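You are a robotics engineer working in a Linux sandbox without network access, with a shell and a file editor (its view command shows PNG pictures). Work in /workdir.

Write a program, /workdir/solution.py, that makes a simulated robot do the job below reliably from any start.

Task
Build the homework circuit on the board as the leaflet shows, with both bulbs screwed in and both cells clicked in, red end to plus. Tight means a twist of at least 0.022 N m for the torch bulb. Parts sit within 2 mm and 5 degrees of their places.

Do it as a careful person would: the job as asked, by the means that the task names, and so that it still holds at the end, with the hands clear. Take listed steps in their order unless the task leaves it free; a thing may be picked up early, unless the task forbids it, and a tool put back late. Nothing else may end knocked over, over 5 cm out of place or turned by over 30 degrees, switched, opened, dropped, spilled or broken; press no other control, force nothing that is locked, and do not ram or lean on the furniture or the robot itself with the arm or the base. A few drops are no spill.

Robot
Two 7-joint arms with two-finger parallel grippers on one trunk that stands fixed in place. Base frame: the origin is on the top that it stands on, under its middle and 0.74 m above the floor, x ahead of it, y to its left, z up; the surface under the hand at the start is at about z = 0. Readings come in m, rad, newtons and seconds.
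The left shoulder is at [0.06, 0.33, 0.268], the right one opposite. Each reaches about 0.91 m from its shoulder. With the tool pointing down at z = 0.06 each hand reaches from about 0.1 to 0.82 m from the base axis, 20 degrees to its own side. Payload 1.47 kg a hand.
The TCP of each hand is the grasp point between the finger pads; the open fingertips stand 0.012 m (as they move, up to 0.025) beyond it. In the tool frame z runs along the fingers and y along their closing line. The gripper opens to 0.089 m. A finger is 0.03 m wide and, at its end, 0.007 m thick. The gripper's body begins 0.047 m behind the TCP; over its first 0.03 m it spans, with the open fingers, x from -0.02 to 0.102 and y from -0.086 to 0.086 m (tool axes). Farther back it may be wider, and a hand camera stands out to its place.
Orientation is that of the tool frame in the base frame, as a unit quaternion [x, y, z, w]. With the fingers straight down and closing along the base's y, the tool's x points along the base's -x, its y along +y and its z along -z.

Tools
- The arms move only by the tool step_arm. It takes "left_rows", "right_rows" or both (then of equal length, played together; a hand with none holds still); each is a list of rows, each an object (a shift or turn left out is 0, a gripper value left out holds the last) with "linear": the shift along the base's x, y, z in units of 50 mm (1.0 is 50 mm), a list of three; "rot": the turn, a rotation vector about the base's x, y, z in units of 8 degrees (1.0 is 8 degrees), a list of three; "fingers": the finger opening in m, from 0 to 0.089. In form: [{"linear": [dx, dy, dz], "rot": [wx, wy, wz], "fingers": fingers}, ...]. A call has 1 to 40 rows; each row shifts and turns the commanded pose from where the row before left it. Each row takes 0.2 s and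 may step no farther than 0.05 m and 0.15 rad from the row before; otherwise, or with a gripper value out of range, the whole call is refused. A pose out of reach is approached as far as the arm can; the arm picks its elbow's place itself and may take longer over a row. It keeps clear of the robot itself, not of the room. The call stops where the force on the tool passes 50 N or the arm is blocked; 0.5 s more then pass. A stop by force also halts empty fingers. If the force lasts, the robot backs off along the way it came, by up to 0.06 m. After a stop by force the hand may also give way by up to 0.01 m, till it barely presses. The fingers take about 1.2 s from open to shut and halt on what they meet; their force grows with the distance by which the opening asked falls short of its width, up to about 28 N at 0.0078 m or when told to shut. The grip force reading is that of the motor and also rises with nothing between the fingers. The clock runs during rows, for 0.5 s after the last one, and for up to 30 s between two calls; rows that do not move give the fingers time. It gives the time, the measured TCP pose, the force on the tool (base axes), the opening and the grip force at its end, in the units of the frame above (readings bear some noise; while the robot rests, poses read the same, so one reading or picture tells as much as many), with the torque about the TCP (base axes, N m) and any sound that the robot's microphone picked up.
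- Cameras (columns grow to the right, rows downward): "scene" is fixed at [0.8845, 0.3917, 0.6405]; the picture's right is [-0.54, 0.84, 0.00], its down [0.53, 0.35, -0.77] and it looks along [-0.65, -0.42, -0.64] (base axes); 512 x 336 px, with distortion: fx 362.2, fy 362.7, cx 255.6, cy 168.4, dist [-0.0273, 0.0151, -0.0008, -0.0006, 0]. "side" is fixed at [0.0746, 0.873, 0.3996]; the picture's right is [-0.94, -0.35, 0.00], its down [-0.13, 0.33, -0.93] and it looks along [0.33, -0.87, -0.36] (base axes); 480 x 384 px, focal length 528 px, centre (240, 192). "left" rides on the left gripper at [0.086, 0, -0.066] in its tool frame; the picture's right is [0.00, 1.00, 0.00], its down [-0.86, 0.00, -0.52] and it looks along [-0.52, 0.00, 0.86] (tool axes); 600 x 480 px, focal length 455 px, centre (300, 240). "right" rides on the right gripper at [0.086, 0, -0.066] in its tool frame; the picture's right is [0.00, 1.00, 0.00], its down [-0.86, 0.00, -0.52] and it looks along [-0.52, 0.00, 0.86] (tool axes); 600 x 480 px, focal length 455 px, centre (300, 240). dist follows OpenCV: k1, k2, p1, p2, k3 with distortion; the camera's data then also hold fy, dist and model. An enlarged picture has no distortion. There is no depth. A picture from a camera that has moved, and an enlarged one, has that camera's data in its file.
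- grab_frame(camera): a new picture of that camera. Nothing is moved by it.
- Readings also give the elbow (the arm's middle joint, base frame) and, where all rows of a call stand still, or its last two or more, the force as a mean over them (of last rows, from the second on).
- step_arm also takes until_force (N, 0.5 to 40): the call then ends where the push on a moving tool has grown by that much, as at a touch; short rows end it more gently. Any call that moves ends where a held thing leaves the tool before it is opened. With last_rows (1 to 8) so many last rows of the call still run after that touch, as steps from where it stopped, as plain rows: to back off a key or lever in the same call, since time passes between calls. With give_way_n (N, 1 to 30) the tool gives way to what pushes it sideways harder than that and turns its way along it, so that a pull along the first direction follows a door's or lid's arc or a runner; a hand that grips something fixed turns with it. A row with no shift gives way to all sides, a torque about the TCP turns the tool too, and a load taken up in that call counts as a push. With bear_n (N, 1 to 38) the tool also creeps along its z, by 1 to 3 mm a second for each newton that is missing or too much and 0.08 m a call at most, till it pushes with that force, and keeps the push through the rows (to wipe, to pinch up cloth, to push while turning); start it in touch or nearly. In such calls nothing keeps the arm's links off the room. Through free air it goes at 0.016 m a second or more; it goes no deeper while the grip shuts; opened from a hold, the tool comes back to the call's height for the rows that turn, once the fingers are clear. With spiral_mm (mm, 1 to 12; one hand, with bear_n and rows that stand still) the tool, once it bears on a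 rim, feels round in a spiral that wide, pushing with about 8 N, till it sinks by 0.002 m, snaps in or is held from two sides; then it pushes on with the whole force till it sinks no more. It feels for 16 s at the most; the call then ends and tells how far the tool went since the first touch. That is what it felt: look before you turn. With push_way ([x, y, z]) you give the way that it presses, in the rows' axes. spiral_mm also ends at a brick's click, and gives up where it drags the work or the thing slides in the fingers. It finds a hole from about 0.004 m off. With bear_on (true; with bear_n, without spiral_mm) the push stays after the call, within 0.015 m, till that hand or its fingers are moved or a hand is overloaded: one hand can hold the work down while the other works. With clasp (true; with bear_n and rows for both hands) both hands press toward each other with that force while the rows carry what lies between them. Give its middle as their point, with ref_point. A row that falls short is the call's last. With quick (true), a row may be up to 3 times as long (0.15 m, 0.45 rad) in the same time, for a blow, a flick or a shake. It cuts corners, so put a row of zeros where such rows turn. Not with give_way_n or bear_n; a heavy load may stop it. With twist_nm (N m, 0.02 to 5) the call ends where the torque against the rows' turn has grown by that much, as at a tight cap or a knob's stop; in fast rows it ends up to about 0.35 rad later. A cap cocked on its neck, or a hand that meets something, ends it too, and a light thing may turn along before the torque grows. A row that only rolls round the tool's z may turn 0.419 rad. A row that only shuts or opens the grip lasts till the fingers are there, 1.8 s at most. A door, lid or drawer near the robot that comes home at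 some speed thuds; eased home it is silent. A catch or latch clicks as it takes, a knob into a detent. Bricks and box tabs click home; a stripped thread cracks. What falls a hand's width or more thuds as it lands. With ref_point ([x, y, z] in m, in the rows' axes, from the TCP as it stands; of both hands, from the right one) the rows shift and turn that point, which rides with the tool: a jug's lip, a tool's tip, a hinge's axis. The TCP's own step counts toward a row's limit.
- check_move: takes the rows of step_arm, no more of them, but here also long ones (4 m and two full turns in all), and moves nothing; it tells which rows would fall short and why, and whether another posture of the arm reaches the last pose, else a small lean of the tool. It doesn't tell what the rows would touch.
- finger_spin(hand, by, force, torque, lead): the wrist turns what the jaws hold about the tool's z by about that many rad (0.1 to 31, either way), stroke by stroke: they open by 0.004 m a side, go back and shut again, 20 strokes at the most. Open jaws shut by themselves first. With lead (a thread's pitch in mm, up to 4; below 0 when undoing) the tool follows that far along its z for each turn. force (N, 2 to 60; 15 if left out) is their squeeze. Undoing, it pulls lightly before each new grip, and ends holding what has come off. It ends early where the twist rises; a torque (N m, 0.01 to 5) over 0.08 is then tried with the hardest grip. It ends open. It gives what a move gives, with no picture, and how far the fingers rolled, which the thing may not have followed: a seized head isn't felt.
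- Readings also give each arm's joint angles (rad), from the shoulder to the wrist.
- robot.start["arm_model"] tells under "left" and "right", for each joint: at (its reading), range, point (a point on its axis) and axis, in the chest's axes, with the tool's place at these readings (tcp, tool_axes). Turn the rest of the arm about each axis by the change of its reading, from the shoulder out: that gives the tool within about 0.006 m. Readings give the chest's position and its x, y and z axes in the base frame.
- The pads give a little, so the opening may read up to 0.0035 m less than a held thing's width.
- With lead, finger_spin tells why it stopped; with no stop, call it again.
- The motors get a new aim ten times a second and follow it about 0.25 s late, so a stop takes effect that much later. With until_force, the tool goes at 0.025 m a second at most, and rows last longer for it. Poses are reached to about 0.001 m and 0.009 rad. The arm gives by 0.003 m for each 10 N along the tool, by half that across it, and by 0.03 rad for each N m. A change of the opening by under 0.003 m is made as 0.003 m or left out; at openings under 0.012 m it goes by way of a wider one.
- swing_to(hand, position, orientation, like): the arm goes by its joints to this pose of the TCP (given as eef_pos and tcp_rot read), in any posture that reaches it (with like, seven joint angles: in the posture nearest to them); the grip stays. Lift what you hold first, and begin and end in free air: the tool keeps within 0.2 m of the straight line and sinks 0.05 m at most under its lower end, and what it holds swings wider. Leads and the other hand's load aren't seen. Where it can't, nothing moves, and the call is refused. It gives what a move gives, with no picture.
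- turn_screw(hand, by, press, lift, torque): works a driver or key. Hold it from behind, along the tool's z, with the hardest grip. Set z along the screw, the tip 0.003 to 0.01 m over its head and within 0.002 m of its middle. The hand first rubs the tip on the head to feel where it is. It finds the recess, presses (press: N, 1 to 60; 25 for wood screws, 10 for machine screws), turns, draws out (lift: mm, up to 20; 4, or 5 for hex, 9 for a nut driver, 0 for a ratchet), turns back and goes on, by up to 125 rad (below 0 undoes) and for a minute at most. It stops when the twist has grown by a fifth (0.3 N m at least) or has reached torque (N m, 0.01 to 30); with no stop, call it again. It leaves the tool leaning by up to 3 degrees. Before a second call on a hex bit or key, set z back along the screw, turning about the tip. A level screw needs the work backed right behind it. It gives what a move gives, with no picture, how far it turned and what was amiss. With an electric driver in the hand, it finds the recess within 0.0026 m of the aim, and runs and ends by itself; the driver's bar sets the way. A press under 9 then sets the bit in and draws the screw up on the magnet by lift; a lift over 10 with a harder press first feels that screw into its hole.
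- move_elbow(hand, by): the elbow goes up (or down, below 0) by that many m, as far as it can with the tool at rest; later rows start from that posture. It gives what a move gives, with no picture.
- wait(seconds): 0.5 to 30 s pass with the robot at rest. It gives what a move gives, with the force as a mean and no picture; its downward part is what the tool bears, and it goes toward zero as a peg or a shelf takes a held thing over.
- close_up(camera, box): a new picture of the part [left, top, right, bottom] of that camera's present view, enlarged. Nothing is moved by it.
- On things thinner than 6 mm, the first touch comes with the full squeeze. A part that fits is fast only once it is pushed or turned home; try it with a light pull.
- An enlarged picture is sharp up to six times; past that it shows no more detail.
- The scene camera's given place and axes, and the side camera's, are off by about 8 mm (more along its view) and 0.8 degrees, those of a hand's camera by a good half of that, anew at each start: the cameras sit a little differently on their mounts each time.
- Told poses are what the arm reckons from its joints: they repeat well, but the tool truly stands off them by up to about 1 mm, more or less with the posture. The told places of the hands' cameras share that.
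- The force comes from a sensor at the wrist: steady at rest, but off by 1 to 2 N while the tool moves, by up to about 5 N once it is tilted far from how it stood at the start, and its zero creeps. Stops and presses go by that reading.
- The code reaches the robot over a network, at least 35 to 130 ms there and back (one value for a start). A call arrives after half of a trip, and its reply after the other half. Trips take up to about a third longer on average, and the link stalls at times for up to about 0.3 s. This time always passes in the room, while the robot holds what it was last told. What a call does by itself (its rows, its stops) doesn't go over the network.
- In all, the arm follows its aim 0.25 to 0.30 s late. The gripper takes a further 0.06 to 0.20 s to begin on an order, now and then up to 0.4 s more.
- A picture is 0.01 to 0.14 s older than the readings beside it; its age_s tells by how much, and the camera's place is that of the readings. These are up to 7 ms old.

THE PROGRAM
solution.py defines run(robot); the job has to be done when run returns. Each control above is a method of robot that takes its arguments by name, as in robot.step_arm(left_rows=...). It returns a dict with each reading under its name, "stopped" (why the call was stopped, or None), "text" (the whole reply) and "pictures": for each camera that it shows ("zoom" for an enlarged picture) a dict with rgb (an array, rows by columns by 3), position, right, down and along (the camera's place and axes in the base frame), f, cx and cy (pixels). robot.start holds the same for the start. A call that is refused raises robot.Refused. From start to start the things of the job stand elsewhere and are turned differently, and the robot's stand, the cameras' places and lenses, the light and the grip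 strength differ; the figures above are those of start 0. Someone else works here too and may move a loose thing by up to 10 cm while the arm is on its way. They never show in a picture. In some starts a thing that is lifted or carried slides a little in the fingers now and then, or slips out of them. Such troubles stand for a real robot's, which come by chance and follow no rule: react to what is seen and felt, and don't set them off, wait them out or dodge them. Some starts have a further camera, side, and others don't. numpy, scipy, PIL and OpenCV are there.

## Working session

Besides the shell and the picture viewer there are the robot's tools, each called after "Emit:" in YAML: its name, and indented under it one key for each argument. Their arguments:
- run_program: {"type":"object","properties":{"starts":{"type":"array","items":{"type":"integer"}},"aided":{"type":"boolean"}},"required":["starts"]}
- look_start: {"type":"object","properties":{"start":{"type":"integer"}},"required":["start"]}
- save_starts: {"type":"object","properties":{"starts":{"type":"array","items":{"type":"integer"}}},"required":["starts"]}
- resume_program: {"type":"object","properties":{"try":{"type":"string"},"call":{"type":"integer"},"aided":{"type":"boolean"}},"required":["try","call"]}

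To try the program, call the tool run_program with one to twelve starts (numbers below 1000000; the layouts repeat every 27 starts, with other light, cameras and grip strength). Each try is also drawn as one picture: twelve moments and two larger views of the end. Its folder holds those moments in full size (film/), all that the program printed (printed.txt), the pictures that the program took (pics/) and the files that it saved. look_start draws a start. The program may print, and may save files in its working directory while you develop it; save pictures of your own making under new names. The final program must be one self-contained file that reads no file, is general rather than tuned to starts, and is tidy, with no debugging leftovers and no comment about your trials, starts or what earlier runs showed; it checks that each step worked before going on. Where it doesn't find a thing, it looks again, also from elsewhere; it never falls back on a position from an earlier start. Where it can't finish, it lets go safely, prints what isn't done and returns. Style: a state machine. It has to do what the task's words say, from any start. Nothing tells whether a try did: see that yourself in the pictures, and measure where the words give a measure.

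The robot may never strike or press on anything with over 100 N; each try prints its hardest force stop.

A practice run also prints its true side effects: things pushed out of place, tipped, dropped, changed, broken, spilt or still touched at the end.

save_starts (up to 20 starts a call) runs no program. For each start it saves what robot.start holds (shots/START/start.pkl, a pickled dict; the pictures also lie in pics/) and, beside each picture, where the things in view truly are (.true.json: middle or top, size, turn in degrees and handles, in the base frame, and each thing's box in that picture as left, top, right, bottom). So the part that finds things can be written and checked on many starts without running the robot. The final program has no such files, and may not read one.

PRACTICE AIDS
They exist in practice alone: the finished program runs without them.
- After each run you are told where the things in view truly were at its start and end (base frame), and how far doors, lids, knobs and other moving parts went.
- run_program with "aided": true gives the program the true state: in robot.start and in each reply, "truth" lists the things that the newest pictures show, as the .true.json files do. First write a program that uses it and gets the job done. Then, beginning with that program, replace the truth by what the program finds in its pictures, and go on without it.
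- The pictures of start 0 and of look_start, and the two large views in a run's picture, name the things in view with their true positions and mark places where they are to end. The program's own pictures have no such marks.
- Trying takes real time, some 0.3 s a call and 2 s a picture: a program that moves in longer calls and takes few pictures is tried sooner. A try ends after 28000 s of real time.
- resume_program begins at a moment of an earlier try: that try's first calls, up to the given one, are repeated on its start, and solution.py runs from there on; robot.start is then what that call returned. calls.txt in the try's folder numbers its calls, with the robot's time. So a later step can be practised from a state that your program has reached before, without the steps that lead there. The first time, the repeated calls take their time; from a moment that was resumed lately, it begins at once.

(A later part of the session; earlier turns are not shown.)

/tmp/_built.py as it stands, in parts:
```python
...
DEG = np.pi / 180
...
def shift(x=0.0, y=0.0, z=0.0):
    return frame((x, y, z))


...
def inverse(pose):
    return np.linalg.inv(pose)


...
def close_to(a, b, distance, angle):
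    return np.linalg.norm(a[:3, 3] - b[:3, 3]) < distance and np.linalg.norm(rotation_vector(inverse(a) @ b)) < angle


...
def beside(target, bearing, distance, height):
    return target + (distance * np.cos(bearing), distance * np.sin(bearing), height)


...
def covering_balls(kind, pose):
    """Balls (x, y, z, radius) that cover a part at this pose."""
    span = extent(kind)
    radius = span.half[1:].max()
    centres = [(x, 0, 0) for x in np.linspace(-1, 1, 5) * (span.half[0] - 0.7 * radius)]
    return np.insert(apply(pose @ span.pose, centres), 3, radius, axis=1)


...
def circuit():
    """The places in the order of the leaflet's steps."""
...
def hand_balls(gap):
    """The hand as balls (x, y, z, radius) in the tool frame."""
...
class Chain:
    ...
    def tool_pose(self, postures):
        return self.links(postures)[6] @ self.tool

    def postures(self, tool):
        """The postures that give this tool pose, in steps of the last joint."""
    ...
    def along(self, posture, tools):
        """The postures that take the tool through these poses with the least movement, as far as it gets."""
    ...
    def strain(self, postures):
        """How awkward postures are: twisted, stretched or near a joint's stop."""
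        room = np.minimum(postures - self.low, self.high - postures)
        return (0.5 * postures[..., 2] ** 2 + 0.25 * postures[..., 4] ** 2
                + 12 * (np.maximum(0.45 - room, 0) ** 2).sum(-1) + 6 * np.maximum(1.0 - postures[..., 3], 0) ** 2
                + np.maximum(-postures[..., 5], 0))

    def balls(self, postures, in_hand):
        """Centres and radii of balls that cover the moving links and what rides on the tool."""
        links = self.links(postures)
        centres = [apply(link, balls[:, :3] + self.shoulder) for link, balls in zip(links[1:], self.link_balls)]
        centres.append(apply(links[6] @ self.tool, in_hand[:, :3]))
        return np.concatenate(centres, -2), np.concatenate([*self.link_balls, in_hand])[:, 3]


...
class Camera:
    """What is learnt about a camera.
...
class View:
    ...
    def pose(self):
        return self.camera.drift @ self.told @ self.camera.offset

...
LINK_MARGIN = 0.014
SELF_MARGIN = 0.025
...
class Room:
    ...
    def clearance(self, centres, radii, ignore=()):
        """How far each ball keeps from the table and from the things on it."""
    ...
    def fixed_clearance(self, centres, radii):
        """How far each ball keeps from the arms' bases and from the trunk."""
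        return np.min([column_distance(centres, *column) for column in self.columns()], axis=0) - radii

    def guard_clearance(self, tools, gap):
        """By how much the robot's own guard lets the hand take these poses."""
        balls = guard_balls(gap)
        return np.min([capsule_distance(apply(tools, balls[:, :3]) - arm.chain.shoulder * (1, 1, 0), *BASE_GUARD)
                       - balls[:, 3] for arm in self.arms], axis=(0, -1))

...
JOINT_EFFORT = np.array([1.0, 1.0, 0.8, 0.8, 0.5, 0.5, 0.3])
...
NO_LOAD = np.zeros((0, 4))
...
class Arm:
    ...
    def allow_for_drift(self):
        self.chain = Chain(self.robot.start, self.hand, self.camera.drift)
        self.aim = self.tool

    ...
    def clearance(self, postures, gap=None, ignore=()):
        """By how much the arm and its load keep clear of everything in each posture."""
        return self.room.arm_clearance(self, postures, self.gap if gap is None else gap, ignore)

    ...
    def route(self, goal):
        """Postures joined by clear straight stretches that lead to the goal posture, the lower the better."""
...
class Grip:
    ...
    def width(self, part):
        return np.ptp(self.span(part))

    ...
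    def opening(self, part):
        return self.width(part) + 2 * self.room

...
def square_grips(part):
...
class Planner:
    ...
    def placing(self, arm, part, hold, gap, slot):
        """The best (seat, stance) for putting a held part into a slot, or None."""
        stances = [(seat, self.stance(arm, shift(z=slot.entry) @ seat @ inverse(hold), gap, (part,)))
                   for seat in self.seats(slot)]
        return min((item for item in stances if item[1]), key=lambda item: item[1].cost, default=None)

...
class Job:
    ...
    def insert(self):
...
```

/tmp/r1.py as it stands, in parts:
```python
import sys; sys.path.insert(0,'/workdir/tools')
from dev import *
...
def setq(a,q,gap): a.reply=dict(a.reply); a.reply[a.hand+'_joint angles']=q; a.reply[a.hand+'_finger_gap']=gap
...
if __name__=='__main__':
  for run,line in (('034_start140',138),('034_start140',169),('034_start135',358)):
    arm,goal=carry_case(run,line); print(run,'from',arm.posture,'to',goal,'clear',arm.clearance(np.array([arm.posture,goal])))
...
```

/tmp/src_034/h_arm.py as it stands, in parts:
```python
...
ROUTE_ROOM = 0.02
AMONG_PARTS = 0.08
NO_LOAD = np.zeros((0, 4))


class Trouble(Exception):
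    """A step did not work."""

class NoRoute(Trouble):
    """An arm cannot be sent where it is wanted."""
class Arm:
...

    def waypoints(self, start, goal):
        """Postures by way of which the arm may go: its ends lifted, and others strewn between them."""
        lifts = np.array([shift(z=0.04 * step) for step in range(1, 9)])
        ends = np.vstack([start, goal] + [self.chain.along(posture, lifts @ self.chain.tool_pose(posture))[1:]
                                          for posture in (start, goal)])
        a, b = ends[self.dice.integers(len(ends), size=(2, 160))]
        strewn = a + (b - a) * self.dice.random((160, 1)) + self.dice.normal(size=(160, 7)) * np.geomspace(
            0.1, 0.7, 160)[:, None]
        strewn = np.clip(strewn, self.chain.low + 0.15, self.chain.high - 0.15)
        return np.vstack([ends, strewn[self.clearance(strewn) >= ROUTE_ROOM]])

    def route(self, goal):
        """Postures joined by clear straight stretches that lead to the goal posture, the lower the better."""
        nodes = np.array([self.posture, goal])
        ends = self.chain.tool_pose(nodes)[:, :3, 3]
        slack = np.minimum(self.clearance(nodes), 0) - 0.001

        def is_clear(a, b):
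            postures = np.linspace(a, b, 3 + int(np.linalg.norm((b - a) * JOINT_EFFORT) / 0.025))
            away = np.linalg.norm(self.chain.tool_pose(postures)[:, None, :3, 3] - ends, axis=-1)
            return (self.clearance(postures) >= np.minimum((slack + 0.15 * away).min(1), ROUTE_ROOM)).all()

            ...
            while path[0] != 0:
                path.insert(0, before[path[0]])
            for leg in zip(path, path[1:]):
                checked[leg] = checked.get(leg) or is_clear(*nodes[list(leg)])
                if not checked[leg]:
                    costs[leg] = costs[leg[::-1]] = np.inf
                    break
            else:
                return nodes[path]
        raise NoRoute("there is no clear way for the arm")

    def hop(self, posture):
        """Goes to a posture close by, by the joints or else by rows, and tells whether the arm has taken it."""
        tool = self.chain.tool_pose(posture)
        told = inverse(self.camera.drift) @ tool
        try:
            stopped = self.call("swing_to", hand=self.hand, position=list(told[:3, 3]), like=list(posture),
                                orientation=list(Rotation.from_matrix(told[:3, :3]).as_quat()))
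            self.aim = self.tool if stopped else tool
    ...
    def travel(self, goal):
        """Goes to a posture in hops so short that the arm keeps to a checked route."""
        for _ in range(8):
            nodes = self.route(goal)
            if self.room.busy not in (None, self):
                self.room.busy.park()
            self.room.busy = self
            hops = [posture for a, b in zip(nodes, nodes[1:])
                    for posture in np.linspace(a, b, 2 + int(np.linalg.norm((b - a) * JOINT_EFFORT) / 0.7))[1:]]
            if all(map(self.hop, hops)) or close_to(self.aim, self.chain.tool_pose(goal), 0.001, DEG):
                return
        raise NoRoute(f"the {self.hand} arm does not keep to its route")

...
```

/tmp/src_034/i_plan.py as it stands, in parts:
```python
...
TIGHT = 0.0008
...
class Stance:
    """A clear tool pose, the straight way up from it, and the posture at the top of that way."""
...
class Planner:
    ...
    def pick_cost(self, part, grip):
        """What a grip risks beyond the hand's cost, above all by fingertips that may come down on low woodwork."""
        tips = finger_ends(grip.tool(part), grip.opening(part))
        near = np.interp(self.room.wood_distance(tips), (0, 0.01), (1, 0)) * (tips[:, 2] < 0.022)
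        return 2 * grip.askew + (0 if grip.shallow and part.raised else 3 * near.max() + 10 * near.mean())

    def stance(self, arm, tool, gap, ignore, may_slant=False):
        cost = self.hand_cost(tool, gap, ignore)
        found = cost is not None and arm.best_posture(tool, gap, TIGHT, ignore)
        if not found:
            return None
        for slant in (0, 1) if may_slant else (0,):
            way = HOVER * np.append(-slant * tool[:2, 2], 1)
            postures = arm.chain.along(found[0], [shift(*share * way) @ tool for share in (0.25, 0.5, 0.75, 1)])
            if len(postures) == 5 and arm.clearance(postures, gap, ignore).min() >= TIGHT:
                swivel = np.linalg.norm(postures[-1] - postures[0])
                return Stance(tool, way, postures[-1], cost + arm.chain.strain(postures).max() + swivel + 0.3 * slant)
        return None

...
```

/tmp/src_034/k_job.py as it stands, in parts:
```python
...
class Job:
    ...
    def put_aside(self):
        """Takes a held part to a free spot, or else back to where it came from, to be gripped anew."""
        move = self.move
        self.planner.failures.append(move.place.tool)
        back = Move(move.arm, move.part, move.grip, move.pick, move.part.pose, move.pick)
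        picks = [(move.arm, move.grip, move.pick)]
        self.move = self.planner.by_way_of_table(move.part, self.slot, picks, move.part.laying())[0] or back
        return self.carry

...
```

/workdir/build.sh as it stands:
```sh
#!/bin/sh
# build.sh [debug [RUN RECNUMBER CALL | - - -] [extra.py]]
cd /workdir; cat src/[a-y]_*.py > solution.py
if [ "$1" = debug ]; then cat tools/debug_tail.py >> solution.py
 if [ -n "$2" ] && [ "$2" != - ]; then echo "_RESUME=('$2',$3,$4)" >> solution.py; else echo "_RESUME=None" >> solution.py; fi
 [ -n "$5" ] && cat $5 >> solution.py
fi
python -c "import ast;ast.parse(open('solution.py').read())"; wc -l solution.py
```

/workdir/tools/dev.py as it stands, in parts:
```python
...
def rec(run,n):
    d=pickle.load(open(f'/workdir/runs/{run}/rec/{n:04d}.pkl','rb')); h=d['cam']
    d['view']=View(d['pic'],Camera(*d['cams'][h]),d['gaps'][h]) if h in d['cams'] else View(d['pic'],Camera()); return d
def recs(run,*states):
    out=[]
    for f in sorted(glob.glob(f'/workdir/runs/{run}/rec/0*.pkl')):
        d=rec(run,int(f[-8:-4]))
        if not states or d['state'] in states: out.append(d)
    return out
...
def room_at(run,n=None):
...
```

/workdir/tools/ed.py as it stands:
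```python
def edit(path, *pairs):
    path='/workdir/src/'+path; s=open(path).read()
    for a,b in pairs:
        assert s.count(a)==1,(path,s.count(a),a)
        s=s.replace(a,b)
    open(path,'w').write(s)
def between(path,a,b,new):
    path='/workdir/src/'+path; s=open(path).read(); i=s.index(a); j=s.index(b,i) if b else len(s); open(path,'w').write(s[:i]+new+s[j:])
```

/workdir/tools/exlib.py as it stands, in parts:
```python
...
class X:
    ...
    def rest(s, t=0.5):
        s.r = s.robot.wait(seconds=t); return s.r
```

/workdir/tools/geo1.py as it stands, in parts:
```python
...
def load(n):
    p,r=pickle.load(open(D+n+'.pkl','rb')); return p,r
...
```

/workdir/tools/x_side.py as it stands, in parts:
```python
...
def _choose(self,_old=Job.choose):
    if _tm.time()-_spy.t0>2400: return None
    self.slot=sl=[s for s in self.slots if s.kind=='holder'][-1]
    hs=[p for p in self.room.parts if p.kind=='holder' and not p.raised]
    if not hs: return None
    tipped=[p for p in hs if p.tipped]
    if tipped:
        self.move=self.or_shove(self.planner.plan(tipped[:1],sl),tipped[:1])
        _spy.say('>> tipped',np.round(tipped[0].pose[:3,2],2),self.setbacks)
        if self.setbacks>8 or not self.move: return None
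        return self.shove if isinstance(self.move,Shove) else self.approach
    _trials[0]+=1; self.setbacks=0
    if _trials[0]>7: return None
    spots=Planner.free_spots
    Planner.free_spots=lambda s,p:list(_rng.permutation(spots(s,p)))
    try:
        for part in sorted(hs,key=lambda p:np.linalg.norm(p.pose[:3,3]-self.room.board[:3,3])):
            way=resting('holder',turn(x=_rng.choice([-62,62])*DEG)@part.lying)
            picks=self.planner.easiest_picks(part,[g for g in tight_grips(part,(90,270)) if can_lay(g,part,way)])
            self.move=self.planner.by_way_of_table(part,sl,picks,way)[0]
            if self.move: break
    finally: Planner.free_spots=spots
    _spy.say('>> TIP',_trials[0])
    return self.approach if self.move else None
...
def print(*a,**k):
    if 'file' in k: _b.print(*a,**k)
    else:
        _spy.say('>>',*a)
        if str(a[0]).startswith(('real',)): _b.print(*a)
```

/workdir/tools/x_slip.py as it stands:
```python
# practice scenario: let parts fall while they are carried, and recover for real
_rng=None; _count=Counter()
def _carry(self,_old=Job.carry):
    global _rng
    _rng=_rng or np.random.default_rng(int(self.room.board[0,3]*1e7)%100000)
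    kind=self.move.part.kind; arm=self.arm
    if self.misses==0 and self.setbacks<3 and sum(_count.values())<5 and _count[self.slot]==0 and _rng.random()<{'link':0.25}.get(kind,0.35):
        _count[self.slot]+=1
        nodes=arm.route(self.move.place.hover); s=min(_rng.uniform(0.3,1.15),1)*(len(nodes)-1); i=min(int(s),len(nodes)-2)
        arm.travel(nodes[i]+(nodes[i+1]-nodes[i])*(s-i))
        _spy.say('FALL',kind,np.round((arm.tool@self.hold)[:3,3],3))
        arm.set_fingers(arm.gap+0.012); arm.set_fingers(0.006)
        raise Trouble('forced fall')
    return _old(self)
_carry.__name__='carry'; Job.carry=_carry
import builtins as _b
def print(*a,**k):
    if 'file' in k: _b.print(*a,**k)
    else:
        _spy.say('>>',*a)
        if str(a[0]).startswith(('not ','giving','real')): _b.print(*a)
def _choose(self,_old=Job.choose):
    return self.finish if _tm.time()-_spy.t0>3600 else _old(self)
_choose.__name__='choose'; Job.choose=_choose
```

```bash
cd /workdir && cp /tmp/r1.py tools/routes.py && cat > /tmp/r2.py <<'E'
import sys; sys.path.insert(0,'/workdir/tools')
from routes import *
# all picks (start: rest; and pick -> place) for the parts near the bases
import pickle
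cases=[]
for run in ('034_start135','034_start140','034_start141','034_start144','034_start138','034_start136'):
    n=recs(run,'approach')[0]['n']; d=rec(run,n); room=room_at(run,n); pl=Planner(room)
    for a in room.arms: a.camera=Camera(*d['cams'][a.hand]); a.allow_for_drift()
    for part in list(room.parts):
        if part.pose[0,3]>0.23: continue
        slot=[s for s in circuit() if s.kind==part.kind][0]
        picks=sorted(pl.picks(part,[g for g in square_grips(part) if g.offset==0]),key=pick_total)[:8:2]
        for arm,g,pick in picks:
            hold=inverse(pick.tool)@part.pose; p=pl.placing(arm,part,hold,g.opening(part),slot)
            cases.append((run,n,arm.hand,arm.rest,pick.hover,g.opening(part),None,None))
            if p: cases.append((run,n,arm.hand,pick.hover,p[1].hover,g.width(part),room.parts.index(part),hold))
pickle.dump(cases,open('/workdir/viz/routes.pkl','wb')); print(len(cases))
E
python /tmp/r2.py; cat > tools/routetest.py <<'E'
import sys; sys.path.insert(0,'/workdir/tools')
from routes import *
cases=pickle.load(open('/workdir/viz/routes.pkl','rb')); last=None; res=[]; T=[]
for k,(run,n,hand,a,b,gap,i,hold) in enumerate(cases):
    if run!=last:
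        d=rec(run,n); room=room_at(run,n); parts=list(room.parts); last=run
        for x in room.arms: x.camera=Camera(*d['cams'][x.hand]); x.allow_for_drift()
    for x in room.arms: setq(x,x.rest,0.089); x.load=NO_LOAD
    arm=[x for x in room.arms if x.hand==hand][0]; setq(arm,a,gap); room.parts=[p for j,p in enumerate(parts) if j!=i]
    if i is not None: arm.load=covering_balls(parts[i].kind,hold)
    t0=time.time()
    try: r=arm.route(b); res.append((len(r),np.linalg.norm(np.diff(r,axis=0)*JOINT_EFFORT,axis=1).sum()))
    except NoRoute: res.append((0,0)); print(k,run,hand,i,arm.clearance(np.array([a,b])),arm.chain.tool_pose(np.array([a,b]))[:,:3,3].ravel())
    T.append(time.time()-t0)
res=np.array(res); print(Counter(res[:,0]),'len %.2f'%res[res[:,0]>0,1].mean(),'time mean %.2f max %.2f'%(np.mean(T),max(T)))
E
python tools/routetest.py
```

```text
221
18 034_start135 left None [0.075 0.026] [0.132 0.7   0.401 0.119 0.217 0.085]
35 034_start135 right 8 [0.005 0.039] [0.042 0.209 0.085 0.351 0.124 0.097]
132 034_start141 left 10 [0.007 0.049] [ 0.157 -0.167  0.085  0.385  0.022  0.107]
153 034_start144 left None [0.068 0.001] [ 0.134  0.703  0.403  0.064 -0.195  0.082]
157 034_start144 right None [0.049 0.008] [ 0.129 -0.7    0.403  0.063 -0.194  0.083]
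Counter({np.float64(3.0): 109, np.float64(2.0): 100, np.float64(4.0): 6, np.float64(0.0): 5, np.float64(5.0): 1}) len 1.93 time mean 0.15 max 6.42
```

```bash
cd /workdir && python - <<'E'
import sys; sys.path.insert(0,'tools')
from ed import *
between('h_arm.py','    def waypoints(','    def route(','''    def waypoints(self, start, goal):
        """Postures by way of which the arm may go: its ends lifted or drawn aside, and others strewn between them."""
        moved = np.vstack([self.chain.along(posture, way @ self.chain.tool_pose(posture))[1:]
                           for posture in (start, goal) for way in WAYS_OUT])
        ends = np.vstack([start, goal, moved[self.clearance(moved) > 0]])
        a, b = ends[self.dice.integers(len(ends), size=(2, 160))]
        stir = self.dice.normal(size=(160, 7)) * np.geomspace(0.1, 0.7, 160)[:, None]
        strewn = np.clip(a + (b - a) * self.dice.random((160, 1)) + stir, self.chain.low + 0.15, self.chain.high - 0.15)
        return np.vstack([ends, strewn[self.clearance(strewn) >= ROUTE_ROOM]])

''')
edit('h_arm.py',('''NO_LOAD = np.zeros((0, 4))
''','''NO_LOAD = np.zeros((0, 4))
WAYS_OUT = [np.array([shift(z=0.04 * step) for step in range(1, 9)])] + [
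    np.array([shift(*beside(np.zeros(3), bearing, 0.03, 0.008) * step) for step in (1, 2, 3, 4)])
    for bearing in np.arange(0, 360, 45) * DEG]
'''))
E
./build.sh; python tools/routetest.py; python tools/routes.py | grep -v "lifts\|line"
```

```text
2358 solution.py
18 034_start135 left None [0.075 0.026] [0.132 0.7   0.401 0.119 0.217 0.085]
34 034_start135 right None [0.053 0.005] [ 0.127 -0.701  0.402  0.042  0.209  0.085]
153 034_start144 left None [0.068 0.001] [ 0.134  0.703  0.403  0.064 -0.195  0.082]
156 034_start144 right None [0.049 0.008] [ 0.129 -0.7    0.403  0.063 -0.194  0.083]
157 034_start144 right None [0.049 0.008] [ 0.129 -0.7    0.403  0.063 -0.194  0.083]
168 034_start138 left None [0.049 0.001] [ 0.132  0.701  0.398  0.139 -0.159  0.086]
Counter({np.float64(3.0): 110, np.float64(2.0): 100, np.float64(0.0): 6, np.float64(4.0): 5}) len 1.89 time mean 0.33 max 7.00
034_start140 from [ 0.596  0.434  0.955  2.202 -0.886  0.615 -1.968] to [ 0.931  0.38   0.153  1.914 -0.202  1.094 -0.378] clear [0.011 0.036]
   [3, 3, 3, 3] 0.4s
034_start140 from [ 1.368  0.25   0.157  2.255 -0.394  0.438 -2.298] to [0.755 0.132 0.23  2.376 0.277 0.433 2.308] clear [-0.003  0.04 ]
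   [3, 3, 3, 3] 0.2s
034_start135 from [ 0.88   0.401  0.713  2.177 -0.559  0.447 -2.764] to [0.32  0.07  0.303 2.347 0.162 0.947 0.516] clear [0.006 0.039]
   [0, 0, 0, 0] 1.1s
```

```bash
cd /workdir && cat > /tmp/r3.py <<'E'
import sys; sys.path.insert(0,'/workdir/tools')
from routes import *
cases=pickle.load(open('/workdir/viz/routes.pkl','rb'))
def comp(arm,q):
    room=arm.room; c,r=arm.chain.balls(q[None],np.vstack([hand_balls(arm.gap),arm.load]))
    f=room.fixed_clearance(c,r+LINK_MARGIN*(r>.04))[0]; f[:8]=1; cl=room.clearance(c,r)[0]
    o=[x for x in room.arms if x is not arm][0]; b,br=o.chain.balls(o.rest[None],hand_balls(o.gap)[::3]); D=np.linalg.norm(c[0][:,None]-b[0],axis=-1)-r[:,None]-br-SELF_MARGIN
    return 'room %.3f(#%d) fixed %.3f(#%d) guard %.3f other %.3f(#%d)'%(cl.min(),cl.argmin(),f.min(),f.argmin(),room.guard_clearance(arm.chain.tool_pose(q),arm.gap),D.min(),D.min(1).argmin())
for k in (18,34,153,156,168):
    run,n,hand,a,b,gap,i,hold=cases[k]; d=rec(run,n); room=room_at(run,n)
    for x in room.arms: x.camera=Camera(*d['cams'][x.hand]); x.allow_for_drift(); setq(x,x.rest,0.089)
    arm=[x for x in room.arms if x.hand==hand][0]; setq(arm,a,gap)
    print(k,hand,b,comp(arm,b))
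    for way in WAYS_OUT:
        P=arm.chain.along(b,way@arm.chain.tool_pose(b))[1:]; print('    ',way[0,:3,3],arm.clearance(P) if len(P) else '')
E
python /tmp/r3.py
```

```text
18 left [ 2.866  0.287 -1.943  2.726 -2.831 -0.813  2.727] room 0.042(#31) fixed 0.028(#88) guard 0.026 other 0.227(#20)
     [0.   0.   0.04] 
     [0.03  0.    0.008] [0.041]
     [0.021 0.021 0.008] [0.018 0.015]
     [0.    0.03  0.008] 
     [-0.021  0.021  0.008] 
     [-0.03   0.     0.008] 
     [-0.021 -0.021  0.008] [0.039 0.04 ]
     [-0.    -0.03   0.008] [0.05  0.064 0.056 0.035]
     [ 0.021 -0.021  0.008] [0.05  0.057 0.058 0.056]
34 right [ 0.891  0.395  0.702  2.18  -0.556  0.445 -2.748] room 0.031(#53) fixed 0.005(#21) guard 0.022 other 0.007(#87)
     [0.   0.   0.04] [-0.002 -0.01 ]
     [0.03  0.    0.008] [-0.005 -0.016]
     [0.021 0.021 0.008] [-0.022 -0.05  -0.074 -0.096]
     [0.    0.03  0.008] [-0.019 -0.043 -0.068 -0.098]
     [-0.021  0.021  0.008] [ 0.    -0.01  -0.021 -0.028]
     [-0.03   0.     0.008] [-0.008 -0.016 -0.036 -0.054]
     [-0.021 -0.021  0.008] [-0.023 -0.052 -0.077 -0.054]
     [-0.    -0.03   0.008] [-0.019 -0.04 ]
     [ 0.021 -0.021  0.008] [0. 0.]
153 left [ 1.03   0.355  0.583  2.161 -0.69   0.581 -1.889] room 0.045(#61) fixed 0.001(#21) guard 0.027 other 0.019(#89)
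     [0.   0.   0.04] [-0.005 -0.009 -0.022 -0.037 -0.049 -0.039 -0.025 -0.031]
     [0.03  0.    0.008] [ 0.003 -0.009 -0.013 -0.015]
     [0.021 0.021 0.008] [-0.006 -0.005  0.002  0.011]
     [0.    0.03  0.008] [-0.024 -0.044 -0.049 -0.056]
     [-0.021  0.021  0.008] [-0.027 -0.054 -0.07  -0.056]
     [-0.03   0.     0.008] [-0.012 -0.032 -0.05  -0.067]
     [-0.021 -0.021  0.008] [-0.006 -0.016 -0.021 -0.028]
     [-0.    -0.03   0.008] [-0.003 -0.033 -0.063 -0.092]
     [ 0.021 -0.021  0.008] [-0.01  -0.041 -0.071 -0.098]
156 right [ 1.33  -0.624  0.622  2.98   0.118  1.173  2.577] room 0.035(#2) fixed 0.008(#87) guard 0.016 other 0.273(#87)
     [0.   0.   0.04] [0.008 0.006 0.008 0.008 0.008 0.008 0.008 0.008]
     [0.03  0.    0.008] [0.005 0.011 0.026 0.035]
     [0.021 0.021 0.008] [-0.016 -0.035 -0.038 -0.023]
     [0.    0.03  0.008] [-0.02  -0.045 -0.064 -0.077]
     [-0.021  0.021  0.008] [-0.001 -0.001 -0.01  -0.028]
     [-0.03   0.     0.008] [ 0.014 -0.007 -0.017 -0.032]
     [-0.021 -0.021  0.008] [-0.007 -0.027 -0.038 -0.053]
     [-0.    -0.03   0.008] [-0.013]
     [ 0.021 -0.021  0.008] [0.002]
168 left [ 0.21   0.387  1.077  2.518 -0.187  0.022 -0.53 ] room 0.040(#25) fixed 0.056(#21) guard 0.062 other 0.001(#90)
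     [0.   0.   0.04] [-0.019 -0.024 -0.037 -0.043 -0.046 -0.023 -0.003 -0.009]
     [0.03  0.    0.008] [0.    0.009 0.025 0.045]
     [0.021 0.021 0.008] [0.015 0.035 0.059 0.067]
     [0.    0.03  0.008] [0.021 0.044 0.031 0.021]
     [-0.021  0.021  0.008] [ 0.016  0.026  0.014 -0.01 ]
     [-0.03   0.     0.008] [ 0.001  0.006 -0.018 -0.04 ]
     [-0.021 -0.021  0.008] [-0.017 -0.026 -0.033 -0.042]
     [-0.    -0.03   0.008] [-0.026 -0.048 -0.056 -0.06 ]
     [ 0.021 -0.021  0.008] [-0.018 -0.027 -0.024 -0.009]
```

```bash
cd /workdir && python - <<'E'
import sys; sys.path.insert(0,'tools')
from ed import *
edit('h_arm.py',
('''    def route(self, goal):
        """Postures joined by clear straight stretches that lead to the goal posture, the lower the better."""
''','''    def seek_route(self, goal, widening):
        """Postures joined by clear straight stretches that lead to the goal posture, the lower the better, or None.

        The room that the arm must have widens with its distance from the route's ends.
        """
'''),
('slack + 0.15 * away','slack + widening * away'),
('''                return nodes[path]
        raise NoRoute("there is no clear way for the arm")
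''','''                return nodes[path]
        return None

    def route(self, goal):
        for widening in (0.15, 0.07, 0.03):
            nodes = self.seek_route(goal, widening)
            if nodes is not None:
                return nodes
        raise NoRoute("there is no clear way for the arm")
'''),
('''            if all(map(self.hop, hops)) or close_to(self.aim, self.chain.tool_pose(goal), 0.001, DEG):
                return
''','''            if all(map(self.hop, hops)) or close_to(self.aim, tool, 0.001, DEG):
                return
            nearest = self.chain.along(self.posture, [tool])[1:]
            if len(nearest) and self.clearance(nearest)[0] > min(self.clearance(goal[None])[0], ROUTE_ROOM) / 2:
                goal = nearest[0]
'''),
('''        """Goes to a posture in hops so short that the arm keeps to a checked route."""
''','''        """Goes to a posture, or to one close by with the same tool pose, in hops that keep to a checked route."""
        tool = self.chain.tool_pose(goal)
'''))
edit('i_plan.py',
('''            if len(postures) == 5 and arm.clearance(postures, gap, ignore).min() >= TIGHT:
                swivel = np.linalg.norm(postures[-1] - postures[0])
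                return Stance(tool, way, postures[-1], cost + arm.chain.strain(postures).max() + swivel + 0.3 * slant)
''','''            room = arm.clearance(postures, gap, ignore)
            if len(postures) == 5 and room.min() >= TIGHT:
                awkward = arm.chain.strain(postures).max() + np.linalg.norm(postures[-1] - postures[0])
                return Stance(tool, way, postures[-1], cost + awkward + 0.3 * slant + 120 * max(0.015 - room[-1], 0))
'''),
('(0, 0.01), (1, 0)) * (tips','(0.002, 0.014), (1, 0)) * (tips'))
edit('k_job.py',('''        self.planner.failures.append(move.place.tool)
        back =''','''        self.planner.failures += [move.pick.tool, move.place.tool]
        back ='''))
E
./build.sh; python tools/routetest.py; python tools/routes.py | grep -v "lifts\|line"; cat tools/planall.py
```

```text
2373 solution.py
Counter({np.float64(3.0): 111, np.float64(2.0): 100, np.float64(4.0): 9, np.float64(5.0): 1}) len 1.92 time mean 0.38 max 16.02
034_start140 from [ 0.596  0.434  0.955  2.202 -0.886  0.615 -1.968] to [ 0.931  0.38   0.153  1.914 -0.202  1.094 -0.378] clear [0.011 0.036]
   [3, 3, 3, 3] 0.3s
034_start140 from [ 1.368  0.25   0.157  2.255 -0.394  0.438 -2.298] to [0.755 0.132 0.23  2.376 0.277 0.433 2.308] clear [-0.003  0.04 ]
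   [3, 3, 3, 3] 0.1s
034_start135 from [ 0.88   0.401  0.713  2.177 -0.559  0.447 -2.764] to [0.32  0.07  0.303 2.347 0.162 0.947 0.516] clear [0.006 0.039]
   [3, 3, 3, 3] 1.0s
import sys; sys.path.insert(0,'/workdir/tools')
from dev import *
def show(m): return 'NONE' if m is None else '%s%s(%d,%d,%.0f%s)%.1f'%('' if m.slot else 'T:',m.arm.hand[0],m.grip.yaw,m.grip.lean,m.grip.offset*1000,'s'*m.grip.shallow,m.cost)
for run in sys.argv[1:]:
    n=recs(run,'approach')[0]['n']; room=room_at(run,n); P=Planner(room); slots=circuit(); t=time.time(); o=[]
    for sl in slots:
        for k in range(4):
            loose=[p for p in room.parts if p.kind==sl.kind and p not in [s.part for s in slots]]
            t1=time.time(); m=P.plan(loose,sl)
            if m is None or not m.slot or m.cost>3: o.append(sl.kind[:4]+' '+show(m)+('' if time.time()-t1<5 else '[%.0fs]'%(time.time()-t1)))
            if m is None: break
            m.part.pose=m.goal
            if m.slot: sl.part=m.part; break
    print(run,'%.0fs'%(time.time()-t),'; '.join(o),flush=True)
```

```bash
cd /workdir && sed -e "s/sum(_count.values())<5 and _count\[self.slot\]==0 and _rng.random()<{'link':0.25}.get(kind,0.35)/_count[self.slot]<{'bulb':2,'cell':1}.get(kind,0) and _rng.random()<0.8/" -e "s/_rng.uniform(0.3,1.15)/_rng.uniform(0.15,1.1)/" -e 's/>3600/>4500/' tools/x_slip.py > tools/x_slip2.py && grep -n "_rng" tools/x_slip2.py && ./build.sh debug - - - tools/x_slip2.py
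```

```text
2:_rng=None; _count=Counter()
4:    global _rng
5:    _rng=_rng or np.random.default_rng(int(self.room.board[0,3]*1e7)%100000)
7:    if self.misses==0 and self.setbacks<3 and _count[self.slot]<{'bulb':2,'cell':1}.get(kind,0) and _rng.random()<0.8:
9:        nodes=arm.route(self.move.place.hover); s=min(_rng.uniform(0.15,1.1),1)*(len(nodes)-1); i=min(int(s),len(nodes)-2)
2499 solution.py
```

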